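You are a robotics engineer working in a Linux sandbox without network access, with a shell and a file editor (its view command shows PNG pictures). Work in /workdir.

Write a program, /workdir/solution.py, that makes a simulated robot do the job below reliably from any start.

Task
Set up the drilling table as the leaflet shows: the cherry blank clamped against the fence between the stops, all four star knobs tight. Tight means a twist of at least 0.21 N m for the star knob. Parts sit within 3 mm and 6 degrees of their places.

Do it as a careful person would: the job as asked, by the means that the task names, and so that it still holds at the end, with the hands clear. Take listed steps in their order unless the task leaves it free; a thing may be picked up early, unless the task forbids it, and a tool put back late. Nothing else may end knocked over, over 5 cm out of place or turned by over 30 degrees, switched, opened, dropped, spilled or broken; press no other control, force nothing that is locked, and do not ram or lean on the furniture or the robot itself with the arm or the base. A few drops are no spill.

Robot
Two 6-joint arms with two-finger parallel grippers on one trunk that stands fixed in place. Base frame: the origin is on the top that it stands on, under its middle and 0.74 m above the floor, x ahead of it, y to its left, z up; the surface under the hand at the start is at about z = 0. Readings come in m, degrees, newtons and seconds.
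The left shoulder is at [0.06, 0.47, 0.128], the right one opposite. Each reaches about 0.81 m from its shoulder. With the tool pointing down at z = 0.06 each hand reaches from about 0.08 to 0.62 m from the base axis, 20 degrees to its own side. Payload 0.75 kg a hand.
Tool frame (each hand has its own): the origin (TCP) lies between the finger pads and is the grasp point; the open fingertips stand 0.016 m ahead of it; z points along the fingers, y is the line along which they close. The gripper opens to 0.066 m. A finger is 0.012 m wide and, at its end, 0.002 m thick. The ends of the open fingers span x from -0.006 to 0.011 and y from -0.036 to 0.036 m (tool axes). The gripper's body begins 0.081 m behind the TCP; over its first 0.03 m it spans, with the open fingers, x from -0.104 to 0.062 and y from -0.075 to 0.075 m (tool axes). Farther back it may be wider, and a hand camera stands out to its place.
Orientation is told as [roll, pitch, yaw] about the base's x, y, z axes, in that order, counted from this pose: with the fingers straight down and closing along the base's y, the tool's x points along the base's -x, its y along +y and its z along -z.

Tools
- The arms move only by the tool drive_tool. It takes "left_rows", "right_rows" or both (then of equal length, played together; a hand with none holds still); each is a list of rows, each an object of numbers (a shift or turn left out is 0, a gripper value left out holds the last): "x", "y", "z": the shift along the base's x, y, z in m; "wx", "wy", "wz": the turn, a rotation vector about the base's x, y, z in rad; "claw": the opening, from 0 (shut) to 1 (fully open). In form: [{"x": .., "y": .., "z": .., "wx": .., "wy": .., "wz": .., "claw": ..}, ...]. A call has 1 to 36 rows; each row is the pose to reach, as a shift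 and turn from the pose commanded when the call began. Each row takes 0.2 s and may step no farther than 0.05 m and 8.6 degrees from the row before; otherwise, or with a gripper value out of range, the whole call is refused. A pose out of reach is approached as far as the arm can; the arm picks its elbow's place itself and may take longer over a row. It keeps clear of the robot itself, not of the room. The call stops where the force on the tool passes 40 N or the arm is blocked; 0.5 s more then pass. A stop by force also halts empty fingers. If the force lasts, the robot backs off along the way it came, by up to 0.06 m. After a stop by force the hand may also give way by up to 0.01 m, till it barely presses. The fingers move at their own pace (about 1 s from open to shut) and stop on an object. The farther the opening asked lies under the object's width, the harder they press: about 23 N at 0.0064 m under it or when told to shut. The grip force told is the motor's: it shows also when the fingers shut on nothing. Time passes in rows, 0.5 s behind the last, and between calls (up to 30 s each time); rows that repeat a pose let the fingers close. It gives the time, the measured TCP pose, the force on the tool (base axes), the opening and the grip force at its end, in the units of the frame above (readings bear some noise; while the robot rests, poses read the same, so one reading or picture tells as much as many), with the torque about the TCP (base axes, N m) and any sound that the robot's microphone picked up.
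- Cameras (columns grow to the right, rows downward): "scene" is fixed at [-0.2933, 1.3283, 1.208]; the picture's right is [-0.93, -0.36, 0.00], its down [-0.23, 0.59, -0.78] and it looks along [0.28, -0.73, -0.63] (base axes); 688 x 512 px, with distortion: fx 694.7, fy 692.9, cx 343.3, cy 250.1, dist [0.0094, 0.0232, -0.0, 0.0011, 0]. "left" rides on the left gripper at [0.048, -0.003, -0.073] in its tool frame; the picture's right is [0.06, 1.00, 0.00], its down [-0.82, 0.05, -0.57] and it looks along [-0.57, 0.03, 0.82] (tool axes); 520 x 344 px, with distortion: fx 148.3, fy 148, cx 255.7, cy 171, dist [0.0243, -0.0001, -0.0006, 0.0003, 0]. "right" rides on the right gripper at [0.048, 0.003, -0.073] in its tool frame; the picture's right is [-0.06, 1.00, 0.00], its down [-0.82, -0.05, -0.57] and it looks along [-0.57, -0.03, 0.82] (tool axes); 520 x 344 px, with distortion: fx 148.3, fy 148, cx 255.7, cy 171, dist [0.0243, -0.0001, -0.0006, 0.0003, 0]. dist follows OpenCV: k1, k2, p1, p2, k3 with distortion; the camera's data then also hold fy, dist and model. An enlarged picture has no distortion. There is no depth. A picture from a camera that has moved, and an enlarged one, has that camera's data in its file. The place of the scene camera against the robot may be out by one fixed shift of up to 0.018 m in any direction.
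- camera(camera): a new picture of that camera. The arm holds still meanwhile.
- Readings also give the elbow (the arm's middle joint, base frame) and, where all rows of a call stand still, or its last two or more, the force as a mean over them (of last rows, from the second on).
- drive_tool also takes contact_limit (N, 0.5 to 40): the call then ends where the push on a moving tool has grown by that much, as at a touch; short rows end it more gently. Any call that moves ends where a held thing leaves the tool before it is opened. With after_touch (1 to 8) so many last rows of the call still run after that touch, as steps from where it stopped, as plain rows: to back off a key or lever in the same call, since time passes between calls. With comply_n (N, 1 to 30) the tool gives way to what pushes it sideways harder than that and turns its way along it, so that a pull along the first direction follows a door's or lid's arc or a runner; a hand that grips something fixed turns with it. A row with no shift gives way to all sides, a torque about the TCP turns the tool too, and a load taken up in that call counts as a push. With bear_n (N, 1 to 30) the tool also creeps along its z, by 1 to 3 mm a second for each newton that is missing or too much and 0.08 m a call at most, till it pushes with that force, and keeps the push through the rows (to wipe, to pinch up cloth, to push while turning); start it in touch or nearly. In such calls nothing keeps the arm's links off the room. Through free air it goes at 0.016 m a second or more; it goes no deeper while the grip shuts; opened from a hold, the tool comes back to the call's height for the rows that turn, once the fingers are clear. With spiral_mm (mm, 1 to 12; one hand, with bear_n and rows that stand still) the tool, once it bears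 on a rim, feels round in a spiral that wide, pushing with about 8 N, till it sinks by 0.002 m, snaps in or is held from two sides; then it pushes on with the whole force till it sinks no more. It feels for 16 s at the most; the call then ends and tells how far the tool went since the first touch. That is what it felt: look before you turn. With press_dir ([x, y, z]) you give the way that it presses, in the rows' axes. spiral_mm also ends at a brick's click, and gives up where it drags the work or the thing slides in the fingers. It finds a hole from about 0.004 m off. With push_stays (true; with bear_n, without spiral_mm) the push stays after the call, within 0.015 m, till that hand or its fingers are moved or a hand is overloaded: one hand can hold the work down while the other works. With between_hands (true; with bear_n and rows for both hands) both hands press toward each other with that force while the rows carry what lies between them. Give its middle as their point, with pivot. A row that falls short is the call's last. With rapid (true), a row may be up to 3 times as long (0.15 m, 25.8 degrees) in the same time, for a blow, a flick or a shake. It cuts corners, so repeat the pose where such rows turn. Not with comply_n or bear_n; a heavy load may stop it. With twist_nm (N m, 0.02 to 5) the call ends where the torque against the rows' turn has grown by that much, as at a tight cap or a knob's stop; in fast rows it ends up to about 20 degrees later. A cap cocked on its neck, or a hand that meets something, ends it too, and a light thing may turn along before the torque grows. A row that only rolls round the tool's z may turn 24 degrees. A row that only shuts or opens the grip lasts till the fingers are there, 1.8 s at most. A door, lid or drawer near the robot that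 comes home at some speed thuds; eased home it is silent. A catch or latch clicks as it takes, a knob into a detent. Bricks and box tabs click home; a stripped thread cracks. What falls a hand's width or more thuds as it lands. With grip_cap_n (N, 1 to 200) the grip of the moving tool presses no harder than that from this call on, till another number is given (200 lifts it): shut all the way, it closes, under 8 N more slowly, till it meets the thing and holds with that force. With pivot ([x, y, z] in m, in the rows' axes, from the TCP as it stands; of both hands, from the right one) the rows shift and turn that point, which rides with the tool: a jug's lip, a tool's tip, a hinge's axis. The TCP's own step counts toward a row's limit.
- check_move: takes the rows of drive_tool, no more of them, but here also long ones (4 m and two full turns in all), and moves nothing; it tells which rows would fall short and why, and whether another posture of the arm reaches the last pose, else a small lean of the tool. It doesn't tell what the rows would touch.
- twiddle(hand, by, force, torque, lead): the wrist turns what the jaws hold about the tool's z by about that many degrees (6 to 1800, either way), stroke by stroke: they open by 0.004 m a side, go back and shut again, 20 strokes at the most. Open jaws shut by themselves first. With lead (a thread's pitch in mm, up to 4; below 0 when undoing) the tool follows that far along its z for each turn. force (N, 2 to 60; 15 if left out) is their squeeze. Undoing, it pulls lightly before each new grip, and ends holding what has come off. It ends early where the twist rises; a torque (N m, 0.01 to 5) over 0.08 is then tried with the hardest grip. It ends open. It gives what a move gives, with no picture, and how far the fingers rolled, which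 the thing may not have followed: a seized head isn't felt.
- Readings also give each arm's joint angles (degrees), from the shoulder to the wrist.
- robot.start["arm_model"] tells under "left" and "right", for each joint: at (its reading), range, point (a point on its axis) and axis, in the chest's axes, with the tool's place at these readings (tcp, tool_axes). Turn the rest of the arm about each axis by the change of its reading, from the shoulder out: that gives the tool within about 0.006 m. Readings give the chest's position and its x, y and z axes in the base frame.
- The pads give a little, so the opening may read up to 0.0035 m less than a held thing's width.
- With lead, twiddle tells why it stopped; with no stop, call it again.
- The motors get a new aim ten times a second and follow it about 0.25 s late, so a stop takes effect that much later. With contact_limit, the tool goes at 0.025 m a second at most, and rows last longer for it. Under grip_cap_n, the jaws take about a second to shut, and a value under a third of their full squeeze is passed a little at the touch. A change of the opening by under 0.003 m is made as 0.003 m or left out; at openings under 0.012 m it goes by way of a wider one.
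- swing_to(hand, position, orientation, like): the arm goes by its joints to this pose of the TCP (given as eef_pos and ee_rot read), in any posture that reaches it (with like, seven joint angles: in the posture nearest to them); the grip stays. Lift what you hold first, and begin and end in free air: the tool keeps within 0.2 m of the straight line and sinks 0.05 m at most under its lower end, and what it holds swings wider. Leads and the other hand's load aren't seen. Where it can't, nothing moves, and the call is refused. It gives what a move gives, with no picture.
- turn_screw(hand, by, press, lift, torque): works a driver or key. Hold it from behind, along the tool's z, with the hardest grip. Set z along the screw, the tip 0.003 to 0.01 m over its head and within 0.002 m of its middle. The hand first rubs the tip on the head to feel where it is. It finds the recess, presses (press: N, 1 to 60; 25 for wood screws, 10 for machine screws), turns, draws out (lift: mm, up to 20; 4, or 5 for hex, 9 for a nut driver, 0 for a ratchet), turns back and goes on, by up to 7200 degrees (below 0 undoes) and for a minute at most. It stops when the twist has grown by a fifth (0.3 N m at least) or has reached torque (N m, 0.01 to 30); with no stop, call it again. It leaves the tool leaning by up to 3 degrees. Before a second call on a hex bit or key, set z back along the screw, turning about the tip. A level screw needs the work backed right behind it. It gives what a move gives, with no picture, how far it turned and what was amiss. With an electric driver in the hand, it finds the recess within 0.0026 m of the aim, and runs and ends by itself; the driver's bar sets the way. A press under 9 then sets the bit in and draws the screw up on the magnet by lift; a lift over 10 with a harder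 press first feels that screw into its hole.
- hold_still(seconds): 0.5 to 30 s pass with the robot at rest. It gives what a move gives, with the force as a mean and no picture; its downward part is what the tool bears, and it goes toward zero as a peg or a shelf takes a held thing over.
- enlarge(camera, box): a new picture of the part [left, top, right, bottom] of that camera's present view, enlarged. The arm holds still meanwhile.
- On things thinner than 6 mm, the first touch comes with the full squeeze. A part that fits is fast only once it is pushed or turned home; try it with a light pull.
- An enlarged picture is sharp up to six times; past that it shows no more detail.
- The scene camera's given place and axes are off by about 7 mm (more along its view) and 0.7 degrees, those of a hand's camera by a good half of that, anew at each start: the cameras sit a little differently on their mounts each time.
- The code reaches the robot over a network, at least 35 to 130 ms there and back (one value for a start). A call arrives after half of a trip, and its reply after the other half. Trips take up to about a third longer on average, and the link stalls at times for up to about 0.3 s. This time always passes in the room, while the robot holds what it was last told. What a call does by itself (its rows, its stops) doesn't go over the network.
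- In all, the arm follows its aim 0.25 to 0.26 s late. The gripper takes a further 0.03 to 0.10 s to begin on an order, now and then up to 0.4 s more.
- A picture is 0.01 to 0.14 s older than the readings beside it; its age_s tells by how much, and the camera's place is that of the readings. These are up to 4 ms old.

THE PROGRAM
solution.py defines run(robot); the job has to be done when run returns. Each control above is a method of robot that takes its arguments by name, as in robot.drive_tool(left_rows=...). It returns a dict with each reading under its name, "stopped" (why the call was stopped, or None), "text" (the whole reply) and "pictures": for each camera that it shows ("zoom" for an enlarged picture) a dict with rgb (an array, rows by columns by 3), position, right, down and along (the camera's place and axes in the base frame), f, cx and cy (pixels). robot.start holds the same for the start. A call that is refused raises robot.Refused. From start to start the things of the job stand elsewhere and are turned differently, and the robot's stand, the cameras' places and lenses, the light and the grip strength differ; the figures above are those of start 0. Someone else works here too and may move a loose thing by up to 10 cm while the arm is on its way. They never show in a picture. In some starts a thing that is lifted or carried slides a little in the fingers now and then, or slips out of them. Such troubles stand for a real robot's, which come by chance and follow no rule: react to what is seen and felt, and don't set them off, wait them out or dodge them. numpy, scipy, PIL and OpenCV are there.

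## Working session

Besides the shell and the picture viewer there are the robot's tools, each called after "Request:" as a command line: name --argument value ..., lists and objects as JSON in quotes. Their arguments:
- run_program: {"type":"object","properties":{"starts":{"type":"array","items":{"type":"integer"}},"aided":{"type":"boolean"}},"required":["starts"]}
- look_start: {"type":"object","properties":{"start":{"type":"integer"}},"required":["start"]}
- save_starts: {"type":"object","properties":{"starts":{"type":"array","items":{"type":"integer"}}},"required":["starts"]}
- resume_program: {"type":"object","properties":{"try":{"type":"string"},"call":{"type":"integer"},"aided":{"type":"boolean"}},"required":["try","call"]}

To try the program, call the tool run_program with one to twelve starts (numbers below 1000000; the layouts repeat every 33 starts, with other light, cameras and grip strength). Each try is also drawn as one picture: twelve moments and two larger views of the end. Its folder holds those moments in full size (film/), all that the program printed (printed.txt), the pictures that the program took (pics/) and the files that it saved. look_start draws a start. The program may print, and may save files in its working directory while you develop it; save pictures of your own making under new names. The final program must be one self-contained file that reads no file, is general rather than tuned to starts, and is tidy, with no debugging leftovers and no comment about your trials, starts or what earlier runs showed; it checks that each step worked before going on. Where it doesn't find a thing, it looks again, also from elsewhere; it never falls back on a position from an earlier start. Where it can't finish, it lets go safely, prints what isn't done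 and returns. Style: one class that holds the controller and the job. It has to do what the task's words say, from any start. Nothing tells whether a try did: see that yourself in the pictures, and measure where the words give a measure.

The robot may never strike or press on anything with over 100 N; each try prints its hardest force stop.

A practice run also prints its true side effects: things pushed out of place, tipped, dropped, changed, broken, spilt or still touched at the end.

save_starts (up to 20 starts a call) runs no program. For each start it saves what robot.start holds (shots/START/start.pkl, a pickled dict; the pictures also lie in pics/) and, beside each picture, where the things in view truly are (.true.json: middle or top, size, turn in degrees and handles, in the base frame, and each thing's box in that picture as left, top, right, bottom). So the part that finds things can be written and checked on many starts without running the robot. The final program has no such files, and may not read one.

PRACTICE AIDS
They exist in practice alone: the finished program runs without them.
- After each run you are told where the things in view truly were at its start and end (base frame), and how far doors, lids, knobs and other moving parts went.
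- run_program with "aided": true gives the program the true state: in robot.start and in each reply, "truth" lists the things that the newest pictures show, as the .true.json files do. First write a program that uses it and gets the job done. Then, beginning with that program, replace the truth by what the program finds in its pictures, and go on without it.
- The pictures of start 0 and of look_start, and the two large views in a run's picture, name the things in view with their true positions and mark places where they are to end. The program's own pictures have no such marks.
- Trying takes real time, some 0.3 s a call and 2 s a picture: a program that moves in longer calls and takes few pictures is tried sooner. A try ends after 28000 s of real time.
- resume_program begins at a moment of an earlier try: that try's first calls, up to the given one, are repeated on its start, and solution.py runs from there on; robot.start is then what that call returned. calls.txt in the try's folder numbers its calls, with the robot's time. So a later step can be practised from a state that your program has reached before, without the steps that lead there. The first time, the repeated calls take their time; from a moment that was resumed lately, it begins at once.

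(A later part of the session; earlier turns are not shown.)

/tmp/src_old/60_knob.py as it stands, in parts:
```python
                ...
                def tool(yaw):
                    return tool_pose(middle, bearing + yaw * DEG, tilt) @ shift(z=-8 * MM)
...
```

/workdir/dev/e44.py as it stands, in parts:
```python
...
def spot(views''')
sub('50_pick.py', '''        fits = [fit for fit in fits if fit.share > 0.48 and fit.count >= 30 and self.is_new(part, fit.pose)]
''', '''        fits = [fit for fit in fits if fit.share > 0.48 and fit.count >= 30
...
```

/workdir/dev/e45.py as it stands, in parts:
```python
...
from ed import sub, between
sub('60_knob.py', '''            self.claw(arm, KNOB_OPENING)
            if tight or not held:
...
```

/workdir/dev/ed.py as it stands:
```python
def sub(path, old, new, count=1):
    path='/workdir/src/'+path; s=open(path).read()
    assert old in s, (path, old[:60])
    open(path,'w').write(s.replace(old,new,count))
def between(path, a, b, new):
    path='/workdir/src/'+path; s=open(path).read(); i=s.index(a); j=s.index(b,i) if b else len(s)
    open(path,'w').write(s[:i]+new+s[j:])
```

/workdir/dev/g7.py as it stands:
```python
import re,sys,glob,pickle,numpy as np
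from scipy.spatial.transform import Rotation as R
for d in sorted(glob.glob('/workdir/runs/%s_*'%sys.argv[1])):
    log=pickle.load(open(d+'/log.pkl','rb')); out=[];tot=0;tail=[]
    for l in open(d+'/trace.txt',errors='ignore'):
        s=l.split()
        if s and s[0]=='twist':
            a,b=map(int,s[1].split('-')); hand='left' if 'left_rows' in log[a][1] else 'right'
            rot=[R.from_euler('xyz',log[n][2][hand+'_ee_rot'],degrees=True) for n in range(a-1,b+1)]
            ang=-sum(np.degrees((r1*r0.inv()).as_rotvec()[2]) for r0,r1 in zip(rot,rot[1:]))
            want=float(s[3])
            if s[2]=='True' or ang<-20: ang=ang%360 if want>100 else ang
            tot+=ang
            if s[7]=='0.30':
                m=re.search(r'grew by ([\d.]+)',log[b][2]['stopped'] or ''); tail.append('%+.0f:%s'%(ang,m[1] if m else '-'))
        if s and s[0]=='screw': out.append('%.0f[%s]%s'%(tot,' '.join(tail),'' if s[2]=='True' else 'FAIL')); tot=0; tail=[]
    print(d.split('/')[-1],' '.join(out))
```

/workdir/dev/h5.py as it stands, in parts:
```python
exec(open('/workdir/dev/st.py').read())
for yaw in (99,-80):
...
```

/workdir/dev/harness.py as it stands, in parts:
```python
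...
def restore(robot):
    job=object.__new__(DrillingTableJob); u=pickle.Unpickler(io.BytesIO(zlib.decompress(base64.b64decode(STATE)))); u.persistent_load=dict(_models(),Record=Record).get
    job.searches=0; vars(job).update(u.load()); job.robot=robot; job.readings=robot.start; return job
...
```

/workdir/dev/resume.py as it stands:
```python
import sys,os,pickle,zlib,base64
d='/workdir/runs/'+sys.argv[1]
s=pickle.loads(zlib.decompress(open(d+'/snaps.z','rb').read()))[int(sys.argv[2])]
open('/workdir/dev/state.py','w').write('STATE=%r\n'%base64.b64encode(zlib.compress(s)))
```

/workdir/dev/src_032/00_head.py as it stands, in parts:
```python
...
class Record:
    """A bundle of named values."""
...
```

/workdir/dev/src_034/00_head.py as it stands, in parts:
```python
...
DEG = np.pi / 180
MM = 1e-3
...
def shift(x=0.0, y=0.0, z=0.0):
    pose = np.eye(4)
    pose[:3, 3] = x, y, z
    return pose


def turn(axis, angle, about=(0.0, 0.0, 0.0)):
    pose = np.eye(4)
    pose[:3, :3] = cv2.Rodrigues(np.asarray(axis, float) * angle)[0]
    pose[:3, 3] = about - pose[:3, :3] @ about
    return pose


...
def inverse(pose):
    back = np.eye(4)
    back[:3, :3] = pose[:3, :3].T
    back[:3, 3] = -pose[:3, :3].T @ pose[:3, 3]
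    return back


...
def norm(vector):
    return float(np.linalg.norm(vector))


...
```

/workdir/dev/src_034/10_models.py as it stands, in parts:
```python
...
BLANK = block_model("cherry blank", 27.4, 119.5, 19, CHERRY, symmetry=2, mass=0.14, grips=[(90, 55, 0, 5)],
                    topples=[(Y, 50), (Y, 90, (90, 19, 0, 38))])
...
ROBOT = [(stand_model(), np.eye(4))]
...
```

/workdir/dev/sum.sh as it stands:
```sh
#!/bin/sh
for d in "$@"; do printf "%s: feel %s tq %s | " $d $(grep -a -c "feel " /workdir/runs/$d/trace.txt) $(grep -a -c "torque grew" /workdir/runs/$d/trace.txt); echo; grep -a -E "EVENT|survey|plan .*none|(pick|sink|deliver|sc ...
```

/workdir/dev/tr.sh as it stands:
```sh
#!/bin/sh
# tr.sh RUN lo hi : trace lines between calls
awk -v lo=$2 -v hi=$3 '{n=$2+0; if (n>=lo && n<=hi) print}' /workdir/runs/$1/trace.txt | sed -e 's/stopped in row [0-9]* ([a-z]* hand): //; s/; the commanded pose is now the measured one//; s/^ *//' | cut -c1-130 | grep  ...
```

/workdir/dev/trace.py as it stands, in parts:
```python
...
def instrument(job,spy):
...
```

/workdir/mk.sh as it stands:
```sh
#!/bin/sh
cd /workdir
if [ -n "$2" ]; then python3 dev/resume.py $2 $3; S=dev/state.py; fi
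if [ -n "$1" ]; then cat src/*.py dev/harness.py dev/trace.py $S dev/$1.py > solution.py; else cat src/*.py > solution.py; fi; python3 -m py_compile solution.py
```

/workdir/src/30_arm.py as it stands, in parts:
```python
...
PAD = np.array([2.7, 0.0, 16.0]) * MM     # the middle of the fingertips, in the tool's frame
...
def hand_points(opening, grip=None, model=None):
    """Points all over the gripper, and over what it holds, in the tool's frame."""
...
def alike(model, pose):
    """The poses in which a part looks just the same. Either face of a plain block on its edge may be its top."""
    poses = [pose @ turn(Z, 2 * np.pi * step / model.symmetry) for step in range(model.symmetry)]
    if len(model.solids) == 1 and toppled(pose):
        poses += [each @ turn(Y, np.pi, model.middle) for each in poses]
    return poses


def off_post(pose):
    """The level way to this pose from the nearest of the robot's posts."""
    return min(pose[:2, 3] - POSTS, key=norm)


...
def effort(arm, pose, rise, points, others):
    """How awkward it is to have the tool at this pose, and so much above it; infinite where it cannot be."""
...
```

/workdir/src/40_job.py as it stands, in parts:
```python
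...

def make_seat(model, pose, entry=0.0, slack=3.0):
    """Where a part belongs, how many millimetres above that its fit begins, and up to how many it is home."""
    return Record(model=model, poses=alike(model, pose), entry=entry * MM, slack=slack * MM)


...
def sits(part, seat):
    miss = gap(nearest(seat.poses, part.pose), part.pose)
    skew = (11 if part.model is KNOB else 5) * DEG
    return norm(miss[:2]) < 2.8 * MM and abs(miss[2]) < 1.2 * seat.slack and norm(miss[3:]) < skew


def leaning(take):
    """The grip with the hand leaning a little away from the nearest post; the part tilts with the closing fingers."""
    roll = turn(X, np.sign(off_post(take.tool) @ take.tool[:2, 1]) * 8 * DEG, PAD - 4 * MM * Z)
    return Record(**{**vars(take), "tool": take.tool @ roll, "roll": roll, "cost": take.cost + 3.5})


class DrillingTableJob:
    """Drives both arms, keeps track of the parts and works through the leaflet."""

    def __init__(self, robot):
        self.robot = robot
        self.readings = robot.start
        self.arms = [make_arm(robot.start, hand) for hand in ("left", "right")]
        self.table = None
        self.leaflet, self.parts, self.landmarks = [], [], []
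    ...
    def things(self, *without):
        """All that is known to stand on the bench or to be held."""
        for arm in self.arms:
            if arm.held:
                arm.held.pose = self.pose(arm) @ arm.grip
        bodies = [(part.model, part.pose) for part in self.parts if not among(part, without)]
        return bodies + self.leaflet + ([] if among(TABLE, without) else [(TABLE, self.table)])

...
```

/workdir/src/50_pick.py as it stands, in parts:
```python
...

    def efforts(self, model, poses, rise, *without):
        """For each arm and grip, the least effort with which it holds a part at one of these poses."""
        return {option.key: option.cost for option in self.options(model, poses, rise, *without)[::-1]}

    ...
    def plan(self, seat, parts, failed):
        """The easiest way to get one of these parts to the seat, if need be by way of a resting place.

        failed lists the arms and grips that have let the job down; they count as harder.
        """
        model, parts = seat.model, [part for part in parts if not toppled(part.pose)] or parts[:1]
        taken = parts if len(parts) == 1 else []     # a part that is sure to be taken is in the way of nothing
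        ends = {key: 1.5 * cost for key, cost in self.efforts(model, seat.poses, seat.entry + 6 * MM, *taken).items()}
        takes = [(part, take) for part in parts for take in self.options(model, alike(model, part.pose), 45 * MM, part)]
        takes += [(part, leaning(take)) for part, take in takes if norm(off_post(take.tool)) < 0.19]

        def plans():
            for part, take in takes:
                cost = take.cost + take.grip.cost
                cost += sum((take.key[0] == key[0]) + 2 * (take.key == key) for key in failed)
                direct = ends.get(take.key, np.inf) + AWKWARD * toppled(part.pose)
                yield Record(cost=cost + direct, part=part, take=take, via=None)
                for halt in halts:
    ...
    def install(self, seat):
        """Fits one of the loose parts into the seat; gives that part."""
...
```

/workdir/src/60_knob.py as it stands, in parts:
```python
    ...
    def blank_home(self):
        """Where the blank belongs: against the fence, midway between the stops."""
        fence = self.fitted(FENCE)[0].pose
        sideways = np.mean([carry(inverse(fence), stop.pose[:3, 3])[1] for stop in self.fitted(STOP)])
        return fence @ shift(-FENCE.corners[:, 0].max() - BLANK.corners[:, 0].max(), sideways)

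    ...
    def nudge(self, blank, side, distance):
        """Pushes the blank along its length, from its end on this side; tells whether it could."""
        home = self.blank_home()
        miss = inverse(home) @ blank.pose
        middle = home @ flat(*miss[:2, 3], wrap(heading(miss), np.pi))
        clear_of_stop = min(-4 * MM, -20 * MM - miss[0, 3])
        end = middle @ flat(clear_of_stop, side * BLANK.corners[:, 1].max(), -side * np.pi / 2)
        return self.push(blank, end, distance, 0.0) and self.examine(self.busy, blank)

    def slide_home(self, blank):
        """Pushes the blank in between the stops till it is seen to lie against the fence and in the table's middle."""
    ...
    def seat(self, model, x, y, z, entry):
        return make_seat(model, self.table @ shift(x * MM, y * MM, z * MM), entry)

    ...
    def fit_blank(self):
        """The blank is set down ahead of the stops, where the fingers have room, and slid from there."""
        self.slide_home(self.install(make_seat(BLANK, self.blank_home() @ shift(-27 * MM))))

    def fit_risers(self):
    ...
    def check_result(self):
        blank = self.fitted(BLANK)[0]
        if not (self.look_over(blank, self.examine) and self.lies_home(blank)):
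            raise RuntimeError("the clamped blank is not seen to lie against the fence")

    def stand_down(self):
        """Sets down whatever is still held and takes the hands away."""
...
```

```bash
cd /workdir; sh dev/tr.sh 044_start98 694 760 '^ *m ' | cut -c1-150 | head -80;  sh dev/tr.sh 044_start98 803 834 '^ *m ' | cut -c1-150 | head -40
```

```text
allows 694-695 True 288.8 307.3 56.9 3.5 -179.3 -15.0
plan 694-695 cherry blank cost 0.1 left at [289.0, 313.0, 21.0] slant 10 via None
travel 696-696 True l z56.9 err -1.8 0.2 1.5 -0.1 0.1 0.1 F [-4, 2, -2]
examine 697-698 True cherry blank 0.94 -101.7 253.7 0.4 0.4 -0.6 91.0
follow 699-699 True l z43.9 err 0.7 -0.4 0.4 0.1 -0.1 -0.1 F [2, -3, 0]
follow 700-700 True l z21.2 err -0.5 -0.7 0.4 -0.0 0.0 0.2 F [-1, 0, 3]
claw 701-701 0.0 -> 56.2 25.5 N
follow 702-702 True l z55.8 err 1.1 -0.3 -0.6 -0.2 -0.2 -0.1 F [1, 1, -4]
check_grip 703-704 True -96.4 249.6 32.2 5.6 5.6 -88.9
pick 696-704 True
travel 705-705 True l z62.3 err -0.7 1.4 -0.8 0.2 -0.0 0.1 F [-7, 10, -5]
check_grip 706-707 True -5.3 1.2 38.5 -2.8 0.4 -179.3
follow 708-708 True l z56.9 err 0.4 0.4 -1.1 -0.1 0.1 0.1 F [9, -10, -1]
check_grip 709-710 True -4.9 1.0 32.8 -3.3 -0.2 -179.3
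follow 711-711 True l z56.6 err -0.2 0.4 0.4 -0.3 -0.1 0.0 F [0, -1, -3]
approach 705-711 ..
follow 712-712 True l z52.5 err 1.3 -1.4 0.4 0.0 -0.2 0.1 F [8, -10, -2]
lower 712-712 True level 0.0 miss 1.4 -1.4 0.3 0.0 -0.2 0.1
check_grip 713-714 True -3.3 1.0 30.8 -2.4 0.3 -179.3
sink 712-714 True
claw 715-716 65.2 -> 65.0 0.0 N
follow 717-717 True l z88.6 err 1.0 0.3 0.9 0.0 0.1 -0.2 F [6, -7, 1]
let_go 715-717 None
examine 718-719 True cherry blank 0.92 -3.1 3.2 30.0 -1.4 -0.0 -179.4
travel 720-720 True l z114.5 err 0.8 -1.0 0.7 0.0 -0.1 -0.1 F [1, -2, 0]
examine 721-722 True cherry blank 0.93 -2.7 2.6 29.5 0.5 -0.0 -179.4
look_over 720-722 True
deliver 696-722 False
allows 723-723 True 397.7 60.5 86.4 -125.9 -126.1 15.1
plan 723-723 cherry blank cost 5.8 left at [393.0, 61.0, 51.0] slant 10 via None
travel 724-724 True l z86.4 err -0.7 -0.6 0.5 0.2 -0.0 -0.2 F [0, -1, 0]
examine 725-726 True cherry blank 0.91 -2.8 2.8 29.7 0.3 -0.0 -179.3
follow 727-727 True l z72.7 err -0.2 0.7 -1.0 0.0 -0.2 0.1 F [10, -10, 1]
follow 728-728 True l z50.8 err -3.8 -2.9 6.6 -0.5 -0.3 -0.1 F [-6, 4, 1]
follow 729-729 True l z50.8 err -3.9 -3.4 6.8 -0.4 0.0 0.4 F [-13, 7, 3]
follow 730-730 True l z86.6 err 1.1 0.4 -1.2 0.1 0.0 -0.2 F [7, -6, 1]
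travel 731-731 True l z114.2 err 0.2 -0.4 -3.1 -0.0 0.3 0.1 F [0, -2, -1]
recognise 732-733 True cherry blank lean 0 at [391.  62.  39.]
look_over 731-733 True
find_again 731-733 None
pick 724-733 False
deliver 724-733 False
allows 734-734 True 397.5 59.7 86.2 -122.7 -124.0 8.3
plan 734-734 cherry blank cost 6.7 left at [393.0, 60.0, 50.0] slant 8 via None
travel 735-735 True l z86.2 err 1.5 0.3 -2.1 0.1 0.0 0.2 F [8, -10, 1]
examine 736-737 True cherry blank 0.91 -3.0 2.9 29.7 -0.0 -0.2 0.7
follow 738-738 True l z72.5 err 0.5 1.3 -0.0 -0.2 -0.1 -0.1 F [8, -10, 2]
follow 739-739 True l z50.5 err -3.1 -2.1 6.6 -0.3 -0.1 0.2 F [6, -10, 9]
follow 740-740 True l z50.5 err -3.5 -2.3 6.4 -0.3 -0.1 0.2 F [-10, 8, 2]
follow 741-741 True l z86.4 err 1.5 1.1 -2.2 -0.1 -0.1 0.1 F [9, -10, 2]
travel 742-742 True l z114.2 err 0.4 0.8 -3.6 0.3 0.3 0.1 F [1, -2, -1]
recognise 743-744 True cherry blank lean 0 at [391.  62.  39.]
look_over 742-744 True
find_again 742-744 None
pick 735-744 False
deliver 735-744 False
allows 745-745 True 397.5 65.9 85.8 120.5 -120.3 -1.7
plan 745-745 cherry blank cost 9.6 left at [393.0, 66.0, 50.0] slant 10 via None
travel 746-747 True l z85.8 err 0.1 1.2 -0.3 0.1 0.0 0.1 F [-3, 3, -3]
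examine 748-749 True cherry blank 0.87 -3.0 2.5 29.6 -0.0 -0.0 0.6
follow 750-750 True l z72.1 err 1.0 -0.2 0.8 -0.0 -0.4 -0.2 F [-3, 4, -3]
follow 751-751 True l z50.2 err -2.4 -5.3 9.1 -0.9 -0.5 -0.1 F [4, -7, 10]
follow 752-752 True l z50.2 err -2.3 -5.3 8.8 -0.9 -0.6 -0.1 F [-1, -4, 10]
follow 753-753 True l z85.9 err 1.5 1.3 -1.7 0.1 -0.3 0.2 F [0, 2, -2]
travel 754-755 True l z114.1 err 1.0 1.1 -3.7 0.1 -0.3 0.0 F [-3, 5, -5]
recognise 756-757 True cherry blank lean 0 at [391.  62.  39.]
look_over 754-757 True
find_again 754-757 None
pick 746-757 False
deliver 746-757 False
allows 758-758 True 397.5 60.6 86.4 -125.9 -126.2 15.1
plan 758-758 cherry blank cost 10.6 left at [393.0, 61.0, 51.0] slant 10 via None
travel 759-759 True l z86.4 err -0.3 0.8 -0.4 -0.1 -0.1 -0.1 F [-9, 9, -4]
examine 760-761 True cherry blank 0.92 -3.0 2.8 29.6 -0.0 -0.1 0.7
pick 759-768 False
deliver 759-768 False
install 694-814 INSTALLED cherry blank -3.2 2.6 29.4 -0.0 -0.4 0.7
allows 804-804 True 397.5 60.6 86.3 -125.8 -126.1 15.1
plan 804-804 cherry blank cost 16.6 left at [393.0, 61.0, 51.0] slant 10 via None
travel 805-805 True l z86.3 err -0.0 -0.2 -1.9 -0.1 -0.1 0.3 F [3, -3, 0]
examine 806-807 True cherry blank 0.93 -3.1 2.9 29.6 -0.0 -0.1 0.7
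follow 808-808 True l z72.6 err -0.0 -0.3 -3.5 0.0 0.1 -0.0 F [4, -3, 0]
follow 809-809 True l z50.7 err -3.5 -3.8 7.1 -0.4 0.1 0.3 F [-12, 8, 3]
follow 810-810 True l z50.7 err -3.2 -3.8 6.9 -0.5 -0.0 0.4 F [2, -7, 10]
follow 811-811 True l z86.5 err 1.1 2.0 -1.5 0.0 -0.4 -0.2 F [-6, 6, -2]
travel 812-812 True l z114.1 err -0.5 0.1 -4.4 -0.0 0.2 -0.2 F [0, 0, -1]
recognise 813-814 True cherry blank lean 0 at [391.  62.  39.]
look_over 812-814 True
find_again 812-814 None
pick 805-814 False
deliver 805-814 False
travel 815-815 True l z83.0 err 1.2 1.3 -0.4 0.1 0.0 0.1 F [-5, 7, -3]
follow 817-817 True l z71.0 err 1.7 0.8 -0.3 0.0 -0.1 -0.1 F [0, -1, -1]
follow 818-818 True l z71.0 err 0.6 -0.5 0.6 -0.2 -0.2 0.1 F [5, -8, 2]
follow 819-819 True l z53.0 err -0.5 0.3 0.8 0.1 0.1 0.1 F [-2, 5, -1]
follow 820-820 True l z53.0 err -0.3 -0.5 0.8 -0.1 0.0 0.1 F [-1, 1, -2]
follow 821-821 True l z53.0 err -0.4 1.0 -0.2 0.0 0.0 -0.0 F [-7, 10, -3]
follow 822-822 True l z53.0 err -0.4 -0.8 0.0 -0.2 0.0 -0.1 F [5, -7, 3]
follow 823-823 True l z53.0 err 0.3 -0.3 -0.3 0.1 -0.1 -0.1 F [6, -9, 1]
follow 824-824 True l z53.0 err -1.5 0.0 0.4 0.0 0.0 0.1 F [-2, 2, 0]
follow 825-825 True l z53.0 err -1.7 -0.4 1.4 -0.2 0.0 -0.0 F [-9, 10, -3]
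follow 826-826 True l z53.0 err -0.9 -1.3 -0.8 0.0 -0.1 -0.1 F [8, -11, 4]
follow 827-827 True l z53.0 err -1.0 -1.3 -0.7 -0.1 0.0 -0.1 F [4, -5, 0]
follow 828-828 True l z53.0 err -0.3 -0.5 0.8 -0.1 0.1 -0.0 F [-7, 8, -2]
follow 829-829 True l z53.0 err -0.8 0.4 -0.3 0.1 0.0 -0.1 F [4, -6, 1]
follow 830-830 True l z53.0 err -3.8 -0.8 -0.5 0.0 0.5 -0.1 F [-8, 8, -3]
follow 831-831 True l z92.5 err -1.2 -0.4 -0.8 -0.0 -0.1 0.0 F [4, -5, 1]
push 815-831 True
examine 832-833 True cherry blank 0.85 22.9 1.3 29.6 -0.3 -0.4 0.4
lies_home 834-833 True
lies_home 834-833 True
slide_home 815-833 None
park 834-834 None
plan 834-836 walnut riser cost 1.6 right at [481.0, -403.0, 26.0] slant 10 via None
install 834-868 INSTALLED walnut riser -44.8 -70.0 25.0 0.2 0.2 0.1
```

```bash
cd /workdir; cat > /tmp/e3.py <<'E'
import sys; sys.path.insert(0,'/workdir/dev')
from ed import *
between('40_job.py','def leaning(take):','class DrillingTableJob:','')
sub('50_pick.py','''    def efforts(self,''','''    def leaning(self, part, take):
        """The same grip with the hand leaning a little away from the nearest post; the part tilts as it is gripped."""
        roll = turn(X, np.sign(off_post(take.tool) @ take.tool[:2, 1]) * 8 * DEG, PAD - 4 * MM * Z)
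        cost = effort(take.arm, take.tool @ roll, 45 * MM, hand_points(take.grip.opening), self.things(part) + ROBOT)
        return Record(**{**vars(take), "tool": take.tool @ roll, "roll": roll, "cost": max(cost, take.cost) + 3})

    def efforts(self,''')
sub('50_pick.py','(part, leaning(take))','(part, self.leaning(part, take))')
sub('40_job.py','''def make_seat(model, pose, entry=0.0, slack=3.0):
    """Where a part belongs, how many millimetres above that its fit begins, and up to how many it is home."""
    return Record(model=model, poses=alike(model, pose), entry=entry * MM, slack=slack * MM)
''','''def make_seat(model, pose, entry=0.0, slack=3.0, leeway=2.8):
    """Where a part belongs. Its fit begins entry millimetres above that; it is home slack above and leeway beside."""
    return Record(model=model, poses=alike(model, pose), entry=entry * MM, slack=slack * MM, leeway=leeway * MM)
''')
sub('40_job.py','norm(miss[:2]) < 2.8 * MM and','norm(miss[:2]) < seat.leeway and')
sub('60_knob.py','''        self.slide_home(self.install(make_seat(BLANK, self.blank_home() @ shift(-27 * MM))))
''','''        home = self.blank_home()
        blank = self.install(make_seat(BLANK, home @ shift(-27 * MM), leeway=7))
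        aside = (inverse(home) @ blank.pose)[1, 3]
        if abs(aside) > 2.5 * MM:
            self.nudge(blank, np.sign(aside), abs(aside) - 0.5 * MM)
        self.slide_home(blank)
''')
E
python3 /tmp/e3.py; ./mk.sh; python3 dev/lint.py; cat > dev/x16.py <<'E'
def experiment(robot):
    job=restore(robot); instrument(job,robot)
    job.fit_blank()
    job.check_result()
    job.stand_down()
E
./mk.sh x16 044_start98 722
```

```text
unused ['_', '__init__']
undefined set()
1877 lines; longest 120
```

Request:
resume_program --try "044_start98" --call 722

```text
start 98: the program ran to its end; ended at 1744 s after 33 calls; force stops 0; side effects: none; picture: runs/045_start98/film.png
truly, at the start (base frame, m): drilling table middle [0.395, 0.06, 0.044], turned -90.0 degrees; backer insert middle [0.44, 0.445, 0.009], turned -23.0 degrees; maple fence middle [0.233, 0.055, 0.029], turned -86.0 degrees; cherry rail blank middle [0.286, 0.314, 0.01], turned 2.0 degrees; stop block middle [0.362, 0.452, 0.029], turned 170.0 degrees; walnut riser middle [0.243, -0.322, 0.015], turned 165.0 degrees; hold-down arm middle [0.148, -0.147, 0.008], turned 84.0 degrees; stop block middle [0.066, 0.312, 0.029], turned 105.0 degrees; walnut riser middle [0.482, -0.4, 0.015], turned -165.0 degrees; hold-down arm middle [0.214, -0.428, 0.008], turned -135.0 degrees; star knob middle [0.209, -0.253, 0.011], turned -79.0 degrees; star knob middle [0.124, -0.308, 0.011], turned -57.0 degrees; star knob middle [0.335, -0.273, 0.011], turned -15.0 degrees; star knob middle [0.403, -0.228, 0.011], turned -35.0 degrees; drilling table leaflet middle [0.671, 0.138, 0.133], turned -92.0 degrees
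truly, at the end (base frame, m): drilling table middle [0.391, 0.062, 0.044], turned -89.0 degrees; backer insert middle [0.411, 0.063, 0.021], turned 1.0 degrees; maple fence middle [0.461, 0.065, 0.059], turned -88.0 degrees; cherry rail blank middle [0.414, 0.063, 0.04], turned -88.0 degrees; stop block middle [0.457, 0.201, 0.06], turned 92.0 degrees; walnut riser middle [0.243, -0.322, 0.015], turned 165.0 degrees; hold-down arm middle [0.148, -0.147, 0.008], turned 84.0 degrees; stop block middle [0.466, -0.07, 0.06], turned 92.0 degrees; walnut riser middle [0.482, -0.4, 0.015], turned -165.0 degrees; hold-down arm middle [0.214, -0.428, 0.008], turned -135.0 degrees; star knob middle [0.209, -0.253, 0.011], turned -79.0 degrees; star knob middle [0.124, -0.308, 0.011], turned -57.0 degrees; star knob middle [0.46, 0.134, 0.085], turned 31.0 degrees; star knob middle [0.463, -0.006, 0.085], turned -75.0 degrees
cpu 2 calls 34
```

```bash
cd /workdir; sh dev/tr.sh 045_start98 0 70 '^ *m |follow' | cut -c1-170; ./mk.sh x8
```

```text
install 1-0 INSTALLED cherry blank -2.7 2.6 29.5 0.5 -0.0 -179.4
travel 1-1 True l z83.0 err -0.8 0.3 -0.5 0.1 -0.1 -0.0 F [4, -6, 2]
push 1-13 True
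examine 14-15 True cherry blank 0.88 13.3 1.0 29.7 1.0 -0.2 -179.8
lies_home 16-15 False
travel 16-16 True l z83.0 err -0.4 1.5 0.6 0.1 0.1 0.0 F [-4, 5, -1]
push 16-26 True
examine 27-28 True cherry blank 0.86 22.9 0.9 29.6 0.7 -0.3 -179.5
lies_home 29-28 True
lies_home 29-28 True
slide_home 1-28 None
travel 29-29 True l z114.1 err -0.3 1.5 -1.2 0.1 0.1 -0.2 F [0, 0, -2]
examine 30-31 True cherry blank 0.93 22.7 0.8 29.3 0.7 -0.4 -179.5
look_over 29-31 True
lies_home 32-31 True
park 33-33 None
```

Request:
run_program --starts '[196,211,214,229,230,205,224,199,201,202]'

```text
start 196: the program ran to its end; ended at 2275 s after 975 calls; force stops 0; side effects: none; picture: runs/046_start196/film.png
truly, at the start (base frame, m): drilling table middle [0.295, 0.06, 0.044], turned -90.0 degrees; backer insert middle [0.372, 0.52, 0.009], turned 143.0 degrees; maple fence middle [0.094, 0.039, 0.029], turned -88.0 degrees; cherry rail blank middle [0.255, 0.347, 0.01], turned 15.0 degrees; stop block middle [-0.039, 0.223, 0.029], turned 66.0 degrees; walnut riser middle [0.405, -0.153, 0.015], turned 118.0 degrees; hold-down arm middle [0.299, -0.258, 0.008], turned -145.0 degrees; stop block middle [0.494, 0.434, 0.029], turned 61.0 degrees; walnut riser middle [0.288, -0.355, 0.015], turned 86.0 degrees; hold-down arm middle [0.431, -0.298, 0.008], turned -122.0 degrees; star knob middle [0.09, -0.221, 0.011], turned -60.0 degrees; star knob middle [0.018, -0.197, 0.011], turned 62.0 degrees; star knob middle [0.203, -0.272, 0.011], turned 145.0 degrees; star knob middle [0.194, -0.344, 0.011], turned -61.0 degrees; drilling table leaflet middle [0.561, 0.133, 0.133], turned -79.0 degrees
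truly, at the end (base frame, m): drilling table middle [0.289, 0.061, 0.044], turned -89.0 degrees; backer insert middle [0.309, 0.062, 0.021], turned -179.0 degrees; maple fence middle [0.36, 0.063, 0.059], turned -89.0 degrees; cherry rail blank middle [0.312, 0.062, 0.04], turned -89.0 degrees; stop block middle [0.363, -0.072, 0.06], turned 91.0 degrees; walnut riser middle [0.243, 0.129, 0.04], turned 91.0 degrees; hold-down arm middle [0.269, 0.13, 0.057], turned -88.0 degrees; stop block middle [0.356, 0.199, 0.06], turned -89.0 degrees; walnut riser middle [0.246, -0.011, 0.04], turned 91.0 degrees; hold-down arm middle [0.273, -0.01, 0.057], turned -89.0 degrees; star knob middle [0.358, 0.132, 0.085], turned -75.0 degrees; star knob middle [0.246, -0.01, 0.076], turned -1.0 degrees; star knob middle [0.361, -0.008, 0.085], turned 119.0 degrees; star knob middle [0.243, 0.13, 0.076], turned -165.0 degrees
The drilling table is set up.
cpu 155 calls 976

start 211: the program ran to its end; ended at 2437 s after 1066 calls; force stops 0; side effects: none; picture: runs/046_start211/film.png
truly, at the start (base frame, m): drilling table middle [0.395, -0.04, 0.044], turned -90.0 degrees; backer insert middle [0.629, 0.364, 0.009], turned -141.0 degrees; maple fence middle [0.228, -0.016, 0.029], turned -94.0 degrees; cherry rail blank middle [0.284, 0.24, 0.01], turned 171.0 degrees; stop block middle [0.5, 0.279, 0.029], turned 99.0 degrees; walnut riser middle [0.317, -0.533, 0.015], turned -118.0 degrees; hold-down arm middle [0.479, -0.396, 0.008], turned 16.0 degrees; stop block middle [0.179, 0.386, 0.029], turned -65.0 degrees; walnut riser middle [0.373, -0.303, 0.016], turned 21.0 degrees; hold-down arm middle [0.395, -0.462, 0.008], turned -149.0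 degrees; star knob middle [0.232, -0.369, 0.011], turned -29.0 degrees; star knob middle [0.203, -0.475, 0.011], turned -90.0 degrees; star knob middle [0.299, -0.373, 0.011], turned -78.0 degrees; star knob middle [0.288, -0.447, 0.011], turned -31.0 degrees
truly, at the end (base frame, m): drilling table middle [0.393, -0.039, 0.044], turned -90.0 degrees; backer insert middle [0.412, -0.039, 0.021], turned 180.0 degrees; maple fence middle [0.463, -0.04, 0.059], turned -90.0 degrees; cherry rail blank middle [0.416, -0.038, 0.04], turned 90.0 degrees; stop block middle [0.463, -0.175, 0.06], turned -90.0 degrees; walnut riser middle [0.347, -0.109, 0.04], turned -90.0 degrees; hold-down arm middle [0.374, 0.031, 0.057], turned -90.0 degrees; stop block middle [0.463, 0.096, 0.06], turned 89.0 degrees; walnut riser middle [0.348, 0.031, 0.04], turned 90.0 degrees; hold-down arm middle [0.374, -0.109, 0.057], turned -90.0 degrees; star knob middle [0.348, 0.031, 0.076], turned -45.0 degrees; star knob middle [0.347, -0.109, 0.076], turned -64.0 degrees; star knob middle [0.463, 0.031, 0.085], turned -142.0 degrees; star knob middle [0.462, -0.109, 0.085], turned 0.0 degrees
The drilling table is set up.
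cpu 156 calls 1067

start 214: the program ran to its end; ended at 2635 s after 1168 calls; force stops 0; side effects: none; picture: runs/046_start214/film.png
truly, at the start (base frame, m): drilling table middle [0.395, 0.06, 0.044], turned -90.0 degrees; backer insert middle [0.629, 0.277, 0.009], turned 38.0 degrees; maple fence middle [0.208, 0.024, 0.029], turned -92.0 degrees; cherry rail blank middle [0.345, 0.322, 0.01], turned 1.0 degrees; stop block middle [0.075, 0.102, 0.029], turned -5.0 degrees; walnut riser middle [0.108, 0.004, 0.015], turned 82.0 degrees; hold-down arm middle [0.458, -0.172, 0.008], turned 74.0 degrees; stop block middle [0.208, 0.466, 0.029], turned -170.0 degrees; walnut riser middle [0.025, -0.291, 0.015], turned 31.0 degrees; hold-down arm middle [0.41, -0.413, 0.008], turned -149.0 degrees; star knob middle [0.112, -0.226, 0.011], turned -104.0 degrees; star knob middle [0.142, -0.288, 0.011], turned -46.0 degrees; star knob middle [0.377, -0.253, 0.011], turned 30.0 degrees; star knob middle [0.255, -0.234, 0.011], turned -11.0 degrees; drilling table leaflet middle [0.638, -0.024, 0.133], turned -87.0 degrees
truly, at the end (base frame, m): drilling table middle [0.392, 0.062, 0.044], turned -89.0 degrees; backer insert middle [0.412, 0.062, 0.021], turned 91.0 degrees; maple fence middle [0.462, 0.062, 0.059], turned -89.0 degrees; cherry rail blank middle [0.414, 0.061, 0.04], turned -89.0 degrees; stop block middle [0.464, -0.074, 0.06], turned -88.0 degrees; walnut riser middle [0.348, -0.009, 0.04], turned 91.0 degrees; hold-down arm middle [0.374, 0.131, 0.057], turned -89.0 degrees; stop block middle [0.46, 0.197, 0.06], turned -89.0 degrees; walnut riser middle [0.345, 0.131, 0.04], turned -89.0 degrees; hold-down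 arm middle [0.375, -0.009, 0.057], turned -89.0 degrees; star knob middle [0.348, -0.009, 0.076], turned -139.0 degrees; star knob middle [0.461, 0.133, 0.085], turned -43.0 degrees; star knob middle [0.463, -0.007, 0.085], turned -13.0 degrees; star knob middle [0.346, 0.131, 0.076], turned -68.0 degrees
The drilling table is set up.
cpu 173 calls 1169

start 229: the program ran to its end; ended at 2270 s after 981 calls; force stops 0; side effects: none; picture: runs/046_start229/film.png
truly, at the start (base frame, m): drilling table middle [0.295, 0.06, 0.044], turned -90.0 degrees; backer insert middle [0.372, 0.52, 0.009], turned 143.0 degrees; maple fence middle [0.094, 0.039, 0.029], turned -88.0 degrees; cherry rail blank middle [0.255, 0.347, 0.01], turned 15.0 degrees; stop block middle [-0.039, 0.223, 0.029], turned 66.0 degrees; walnut riser middle [0.405, -0.153, 0.015], turned 118.0 degrees; hold-down arm middle [0.299, -0.258, 0.008], turned -145.0 degrees; stop block middle [0.494, 0.434, 0.029], turned 61.0 degrees; walnut riser middle [0.288, -0.355, 0.015], turned 86.0 degrees; hold-down arm middle [0.431, -0.298, 0.008], turned -122.0 degrees; star knob middle [0.09, -0.221, 0.011], turned -60.0 degrees; star knob middle [0.018, -0.197, 0.011], turned 62.0 degrees; star knob middle [0.203, -0.272, 0.011], turned 145.0 degrees; star knob middle [0.194, -0.344, 0.011], turned -61.0 degrees; drilling table leaflet middle [0.561, 0.133, 0.133], turned -79.0 degrees
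truly, at the end (base frame, m): drilling table middle [0.291, 0.056, 0.044], turned -90.0 degrees; backer insert middle [0.311, 0.056, 0.021], turned -180.0 degrees; maple fence middle [0.362, 0.055, 0.059], turned -90.0 degrees; cherry rail blank middle [0.314, 0.054, 0.04], turned -90.0 degrees; stop block middle [0.362, -0.08, 0.06], turned -89.0 degrees; walnut riser middle [0.246, 0.125, 0.04], turned 90.0 degrees; hold-down arm middle [0.273, 0.126, 0.057], turned -90.0 degrees; stop block middle [0.361, 0.191, 0.06], turned -90.0 degrees; walnut riser middle [0.246, -0.014, 0.04], turned 90.0 degrees; hold-down arm middle [0.273, -0.014, 0.057], turned -90.0 degrees; star knob middle [0.246, -0.014, 0.076], turned -105.0 degrees; star knob middle [0.361, 0.126, 0.085], turned -84.0 degrees; star knob middle [0.361, -0.014, 0.085], turned 114.0 degrees; star knob middle [0.246, 0.126, 0.076], turned 149.0 degrees
The drilling table is set up.
cpu 158 calls 982

start 230: the program ran to its end; ended at 2572 s after 1169 calls; force stops 0; side effects: none; picture: runs/046_start230/film.png
truly, at the start (base frame, m): drilling table middle [0.395, 0.06, 0.044], turned -90.0 degrees; backer insert middle [0.44, 0.445, 0.009], turned -23.0 degrees; maple fence middle [0.233, 0.055, 0.029], turned -86.0 degrees; cherry rail blank middle [0.286, 0.314, 0.01], turned 2.0 degrees; stop block middle [0.362, 0.452, 0.029], turned 170.0 degrees; walnut riser middle [0.243, -0.322, 0.015], turned 165.0 degrees; hold-down arm middle [0.148, -0.147, 0.008], turned 84.0 degrees; stop block middle [0.066, 0.312, 0.029], turned 105.0 degrees; walnut riser middle [0.482, -0.4, 0.015], turned -165.0 degrees; hold-down arm middle [0.214, -0.428, 0.008], turned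 -135.0 degrees; star knob middle [0.209, -0.253, 0.011], turned -79.0 degrees; star knob middle [0.124, -0.308, 0.011], turned -57.0 degrees; star knob middle [0.335, -0.273, 0.011], turned -15.0 degrees; star knob middle [0.403, -0.228, 0.011], turned -35.0 degrees; drilling table leaflet middle [0.671, 0.138, 0.133], turned -92.0 degrees
truly, at the end (base frame, m): drilling table middle [0.387, 0.062, 0.044], turned -88.0 degrees; backer insert middle [0.407, 0.063, 0.021], turned 2.0 degrees; maple fence middle [0.457, 0.064, 0.059], turned -88.0 degrees; cherry rail blank middle [0.41, 0.061, 0.04], turned -88.0 degrees; stop block middle [0.453, 0.2, 0.06], turned 92.0 degrees; walnut riser middle [0.34, 0.131, 0.04], turned 92.0 degrees; hold-down arm middle [0.372, -0.008, 0.057], turned -88.0 degrees; stop block middle [0.462, -0.072, 0.06], turned 93.0 degrees; walnut riser middle [0.345, -0.009, 0.04], turned -88.0 degrees; hold-down arm middle [0.366, 0.132, 0.057], turned -88.0 degrees; star knob middle [0.455, 0.134, 0.085], turned -90.0 degrees; star knob middle [0.34, 0.131, 0.076], turned 48.0 degrees; star knob middle [0.344, -0.009, 0.076], turned -17.0 degrees; star knob middle [0.459, -0.006, 0.085], turned -90.0 degrees
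The drilling table is set up.
cpu 172 calls 1170

start 205: the program ran to its end; ended at 2338 s after 991 calls; force stops 0; side effects: none; picture: runs/046_start205/film.png
truly, at the start (base frame, m): drilling table middle [0.345, -0.04, 0.044], turned -90.0 degrees; backer insert middle [0.443, 0.31, 0.009], turned -105.0 degrees; maple fence middle [0.188, -0.012, 0.029], turned -94.0 degrees; cherry rail blank middle [0.255, 0.227, 0.01], turned 13.0 degrees; stop block middle [0.104, 0.028, 0.029], turned 39.0 degrees; walnut riser middle [0.047, -0.09, 0.015], turned 20.0 degrees; hold-down arm middle [0.358, -0.279, 0.008], turned -86.0 degrees; stop block middle [0.273, 0.409, 0.029], turned 64.0 degrees; walnut riser middle [0.453, -0.474, 0.015], turned 101.0 degrees; hold-down arm middle [0.373, -0.38, 0.008], turned -142.0 degrees; star knob middle [0.057, -0.319, 0.011], turned -126.0 degrees; star knob middle [0.179, -0.409, 0.011], turned -40.0 degrees; star knob middle [0.288, -0.377, 0.011], turned -35.0 degrees; star knob middle [0.171, -0.331, 0.011], turned -17.0 degrees; drilling table leaflet middle [0.615, -0.049, 0.133], turned -95.0 degrees
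truly, at the end (base frame, m): drilling table middle [0.342, -0.041, 0.044], turned -90.0 degrees; backer insert middle [0.362, -0.041, 0.021], turned 180.0 degrees; maple fence middle [0.413, -0.041, 0.059], turned -90.0 degrees; cherry rail blank middle [0.366, -0.042, 0.04], turned 90.0 degrees; stop block middle [0.412, -0.177, 0.06], turned -89.0 degrees; walnut riser middle [0.298, 0.03, 0.04], turned -90.0 degrees; hold-down arm middle [0.325, -0.111, 0.057], turned -90.0 degrees; stop block middle [0.414, 0.095, 0.06], turned -90.0 degrees; walnut riser middle [0.298, -0.111, 0.04], turned 90.0 degrees; hold-down arm middle [0.326, 0.03, 0.057], turned -90.0 degrees; star knob middle [0.412, -0.111, 0.085], turned -179.0 degrees; star knob middle [0.298, 0.029, 0.076], turned -166.0 degrees; star knob middle [0.413, 0.029, 0.085], turned -37.0 degrees; star knob middle [0.297, -0.111, 0.076], turned -63.0 degrees
The drilling table is set up.
cpu 151 calls 992

start 224: the program ran to its end; ended at 2813 s after 1229 calls; force stops 0; side effects: none; picture: runs/046_start224/film.png
truly, at the start (base frame, m): drilling table middle [0.395, -0.04, 0.044], turned -90.0 degrees; backer insert middle [0.464, 0.221, 0.009], turned 138.0 degrees; maple fence middle [0.236, -0.031, 0.029], turned -87.0 degrees; cherry rail blank middle [0.275, 0.223, 0.01], turned -179.0 degrees; stop block middle [0.04, 0.236, 0.029], turned -86.0 degrees; walnut riser middle [0.157, 0.134, 0.015], turned 52.0 degrees; hold-down arm middle [0.111, -0.189, 0.008], turned -48.0 degrees; stop block middle [0.599, 0.385, 0.029], turned 82.0 degrees; walnut riser middle [0.399, -0.363, 0.015], turned -127.0 degrees; hold-down arm middle [0.606, -0.339, 0.008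], turned 134.0 degrees; star knob middle [0.153, -0.332, 0.011], turned -147.0 degrees; star knob middle [0.215, -0.455, 0.011], turned -57.0 degrees; star knob middle [0.264, -0.381, 0.011], turned -67.0 degrees; star knob middle [0.402, -0.485, 0.011], turned -51.0 degrees; drilling table leaflet middle [0.661, 0.063, 0.133], turned -93.0 degrees
truly, at the end (base frame, m): drilling table middle [0.391, -0.042, 0.044], turned -91.0 degrees; backer insert middle [0.411, -0.042, 0.021], turned 89.0 degrees; maple fence middle [0.462, -0.042, 0.059], turned -90.0 degrees; cherry rail blank middle [0.414, -0.042, 0.04], turned 90.0 degrees; stop block middle [0.461, -0.177, 0.06], turned -90.0 degrees; walnut riser middle [0.347, 0.029, 0.04], turned 90.0 degrees; hold-down arm middle [0.372, -0.112, 0.057], turned -91.0 degrees; stop block middle [0.463, 0.093, 0.06], turned 90.0 degrees; walnut riser middle [0.346, -0.112, 0.04], turned -91.0 degrees; hold-down arm middle [0.374, 0.029, 0.057], turned -91.0 degrees; star knob middle [0.346, -0.111, 0.076], turned 121.0 degrees; star knob middle [0.347, 0.029, 0.076], turned 138.0 degrees; star knob middle [0.462, 0.028, 0.085], turned -19.0 degrees; star knob middle [0.461, -0.112, 0.085], turned 0.0 degrees
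The drilling table is set up.
cpu 220 calls 1230

start 199: the program ran to its end; ended at 2578 s after 1142 calls; force stops 0; side effects: none; picture: runs/046_start199/film.png
truly, at the start (base frame, m): drilling table middle [0.395, 0.06, 0.044], turned -90.0 degrees; backer insert middle [0.471, 0.479, 0.009], turned -173.0 degrees; maple fence middle [0.219, 0.014, 0.029], turned 87.0 degrees; cherry rail blank middle [0.392, 0.282, 0.01], turned -5.0 degrees; stop block middle [0.058, 0.266, 0.029], turned -43.0 degrees; walnut riser middle [0.166, -0.265, 0.015], turned 69.0 degrees; hold-down arm middle [0.382, -0.373, 0.008], turned 173.0 degrees; stop block middle [0.355, 0.536, 0.029], turned 101.0 degrees; walnut riser middle [0.477, -0.192, 0.015], turned -73.0 degrees; hold-down arm middle [0.578, -0.235, 0.008], turned -154.0 degrees; star knob middle [0.244, -0.255, 0.011], turned -60.0 degrees; star knob middle [0.271, -0.41, 0.011], turned 87.0 degrees; star knob middle [0.328, -0.268, 0.011], turned -150.0 degrees; star knob middle [0.247, -0.321, 0.011], turned -19.0 degrees; drilling table leaflet middle [0.686, 0.14, 0.133], turned -95.0 degrees
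truly, at the end (base frame, m): drilling table middle [0.393, 0.061, 0.044], turned -90.0 degrees; backer insert middle [0.413, 0.061, 0.021], turned -180.0 degrees; maple fence middle [0.463, 0.062, 0.059], turned 90.0 degrees; cherry rail blank middle [0.416, 0.062, 0.04], turned -90.0 degrees; stop block middle [0.462, 0.198, 0.06], turned 90.0 degrees; walnut riser middle [0.349, -0.009, 0.04], turned 90.0 degrees; hold-down arm middle [0.376, -0.008, 0.057], turned -89.0 degrees; stop block middle [0.464, -0.073, 0.06], turned -90.0 degrees; walnut riser middle [0.347, 0.131, 0.04], turned -90.0 degrees; hold-down arm middle [0.374, 0.131, 0.057], turned -90.0 degrees; star knob middle [0.349, -0.009, 0.076], turned -61.0 degrees; star knob middle [0.463, 0.132, 0.085], turned 122.0 degrees; star knob middle [0.464, -0.008, 0.085], turned 176.0 degrees; star knob middle [0.348, 0.131, 0.076], turned -163.0 degrees
The drilling table is set up.
cpu 175 calls 1143

start 201: the program ran to its end; ended at 2695 s after 1214 calls; force stops 0; side effects: none; picture: runs/046_start201/film.png
truly, at the start (base frame, m): drilling table middle [0.395, 0.06, 0.044], turned -90.0 degrees; backer insert middle [0.418, 0.485, 0.009], turned -37.0 degrees; maple fence middle [0.212, 0.09, 0.029], turned -87.0 degrees; cherry rail blank middle [0.399, 0.333, 0.01], turned -172.0 degrees; stop block middle [0.212, 0.376, 0.029], turned -165.0 degrees; walnut riser middle [0.481, -0.188, 0.015], turned 174.0 degrees; hold-down arm middle [0.14, -0.159, 0.008], turned 9.0 degrees; stop block middle [0.308, 0.46, 0.029], turned 109.0 degrees; walnut riser middle [0.364, -0.205, 0.017], turned -8.0 degrees; hold-down arm middle [0.386, -0.408, 0.008], turned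 11.0 degrees; star knob middle [0.12, -0.253, 0.011], turned 175.0 degrees; star knob middle [0.244, -0.367, 0.011], turned -86.0 degrees; star knob middle [0.389, -0.31, 0.011], turned -42.0 degrees; star knob middle [0.311, -0.282, 0.011], turned -5.0 degrees; drilling table leaflet middle [0.648, 0.001, 0.133], turned -86.0 degrees
truly, at the end (base frame, m): drilling table middle [0.392, 0.059, 0.044], turned -90.0 degrees; backer insert middle [0.412, 0.059, 0.021], turned 0.0 degrees; maple fence middle [0.463, 0.059, 0.059], turned -90.0 degrees; cherry rail blank middle [0.415, 0.058, 0.04], turned 90.0 degrees; stop block middle [0.464, 0.194, 0.06], turned -90.0 degrees; walnut riser middle [0.348, -0.01, 0.04], turned -90.0 degrees; hold-down arm middle [0.374, -0.01, 0.057], turned -90.0 degrees; stop block middle [0.462, -0.077, 0.06], turned -90.0 degrees; walnut riser middle [0.349, 0.13, 0.04], turned 90.0 degrees; hold-down arm middle [0.375, 0.129, 0.057], turned -90.0 degrees; star knob middle [0.463, 0.129, 0.085], turned 127.0 degrees; star knob middle [0.348, 0.13, 0.076], turned -2.0 degrees; star knob middle [0.462, -0.011, 0.085], turned -114.0 degrees; star knob middle [0.347, -0.01, 0.076], turned -16.0 degrees
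The drilling table is set up.
cpu 171 calls 1215

start 202: the program ran to its end; ended at 2442 s after 1070 calls; force stops 0; side effects: none; picture: runs/046_start202/film.png
truly, at the start (base frame, m): drilling table middle [0.395, 0.06, 0.044], turned -90.0 degrees; backer insert middle [0.381, 0.428, 0.009], turned -65.0 degrees; maple fence middle [0.2, 0.073, 0.029], turned -101.0 degrees; cherry rail blank middle [0.357, 0.33, 0.01], turned 0.0 degrees; stop block middle [0.18, 0.307, 0.029], turned -1.0 degrees; walnut riser middle [0.249, -0.391, 0.015], turned 10.0 degrees; hold-down arm middle [0.48, -0.168, 0.008], turned 130.0 degrees; stop block middle [0.506, 0.519, 0.029], turned -88.0 degrees; walnut riser middle [0.432, -0.37, 0.015], turned -84.0 degrees; hold-down arm middle [0.08, -0.117, 0.008], turned -81.0 degrees; star knob middle [0.141, -0.186, 0.011], turned -59.0 degrees; star knob middle [0.211, -0.328, 0.011], turned -91.0 degrees; star knob middle [0.423, -0.274, 0.011], turned -66.0 degrees; star knob middle [0.366, -0.372, 0.011], turned -65.0 degrees; drilling table leaflet middle [0.686, 0.091, 0.133], turned -79.0 degrees
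truly, at the end (base frame, m): drilling table middle [0.391, 0.06, 0.044], turned -90.0 degrees; backer insert middle [0.411, 0.06, 0.021], turned -90.0 degrees; maple fence middle [0.462, 0.059, 0.059], turned 90.0 degrees; cherry rail blank middle [0.414, 0.058, 0.04], turned -90.0 degrees; stop block middle [0.461, 0.195, 0.06], turned 90.0 degrees; walnut riser middle [0.347, -0.01, 0.04], turned 90.0 degrees; hold-down arm middle [0.373, 0.129, 0.057], turned -90.0 degrees; stop block middle [0.462, -0.076, 0.06], turned 90.0 degrees; walnut riser middle [0.346, 0.13, 0.04], turned 90.0 degrees; hold-down arm middle [0.373, -0.011, 0.057], turned -90.0 degrees; star knob middle [0.461, 0.13, 0.085], turned -80.0 degrees; star knob middle [0.346, 0.13, 0.076], turned 171.0 degrees; star knob middle [0.461, -0.01, 0.085], turned -76.0 degrees; star knob middle [0.346, -0.01, 0.076], turned -65.0 degrees
The drilling table is set up.
cpu 160 calls 1071
```

```bash
cd /workdir; sh dev/sum.sh $(ls runs | grep ^046_) | cut -c1-150; python3 dev/g7.py 046 | tail -10; for d in runs/04[16]_*; do grep "examine.*True cherry" $d/trace.txt | tail -1 | awk '{printf "%s/%s ",$7,$8}'; done
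```

```text
046_start196: feel 1 tq 8 | 
046_start199: feel 3 tq 8 | 
  EVENT 540 right the held thing left the tool None [] held stop block 219.6 60.3 98.7 -117
  check_grip 541-540 False -167.1 1.3 35.3 0.3 -0.2 90.3
  pick 532-546 False
  deliver 532-546 False
046_start201: feel 12 tq 8 | 
  survey 45-81 [fence blank block block arm arm insert riser riser@21 knob knob knob knob]
  sink 1007-1081 False
  put_back 1082-1093 None
  deliver 988-1095 False
046_start202: feel 2 tq 8 | 
046_start205: feel 4 tq 8 | 
  m 503 drilling table 0.54 546 -0.3 0.1 0.5 -0.1 -0.1 -0.0
  m 503 drilling table 0.54 546 -0.2 -0.1 0.7 -0.3 -0.1 -0.0
046_start211: feel 4 tq 8 | 
  survey 45-81 [fence blank block block arm arm insert riser riser@20 knob knob knob knob]
046_start214: feel 0 tq 8 | 
046_start224: feel 1 tq 9 | 
  examine 189-190 False star knob 0.02 -132.1 -340.0 1.2 0.4 -0.1 -5.2
  survey 191-240 [blank block block arm arm riser riser knob knob knob knob]
  pick 188-240 False
  deliver 188-240 False
046_start229: feel 2 tq 8 | 
  EVENT 515 left the held thing left the tool None [] held cherry blank 262.2 344.7 58.5 -22
  check_grip 516-515 False -37.6 288.6 38.0 0.2 -0.2 -75.1
  pick 508-521 False
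  deliver 508-521 False
046_start230: feel 5 tq 9 | 
  pick 622-624 False
  deliver 622-624 False
046_start196 2201[+4:-] 2210[+6:-] 2196[+9:-] 2193[+3:-]
046_start199 2174[+9:-] 2206[+7:-] 2193[+7:-] 2236[+9:-]
046_start201 2228[+7:-] 2215[+6:-] 2208[+6:-] 2193[+12:-]
046_start202 2180[+9:-] 2228[+5:-] 2198[+7:-] 2200[+8:-]
046_start205 2178[+5:-] 2215[+1:-] 2196[+5:-] 2177[+8:-]
046_start211 2157[+10:-] 2139[+4:-] 2184[+6:-] 2179[+6:-]
046_start214 2179[+4:-] 2191[+3:-] 2202[+6:-] 2199[+5:-]
046_start224 2177[+22:- +7:-] 2199[+12:-] 2237[+11:-] 2235[+4:-]
046_start229 2205[+4:-] 2218[+5:-] 2176[+5:-] 2238[+4:-]
046_start230 2138[+21:- +2:-] 2193[+5:-] 2211[+9:-] 2190[+8:-]
23.6/-0.7 23.6/1.8 23.0/-0.1 22.3/2.3 23.7/-1.3 23.0/0.1 23.0/1.1 22.4/1.3 23.0/0.4 22.7/1.0 22.6/1.1 23.3/-0.9 23.1/-1.1 23.3/-1.7 23.5/0.9 22.4/-0.1 23.9/-3.3 23.4/-1.7 22.4/-1.5 
```

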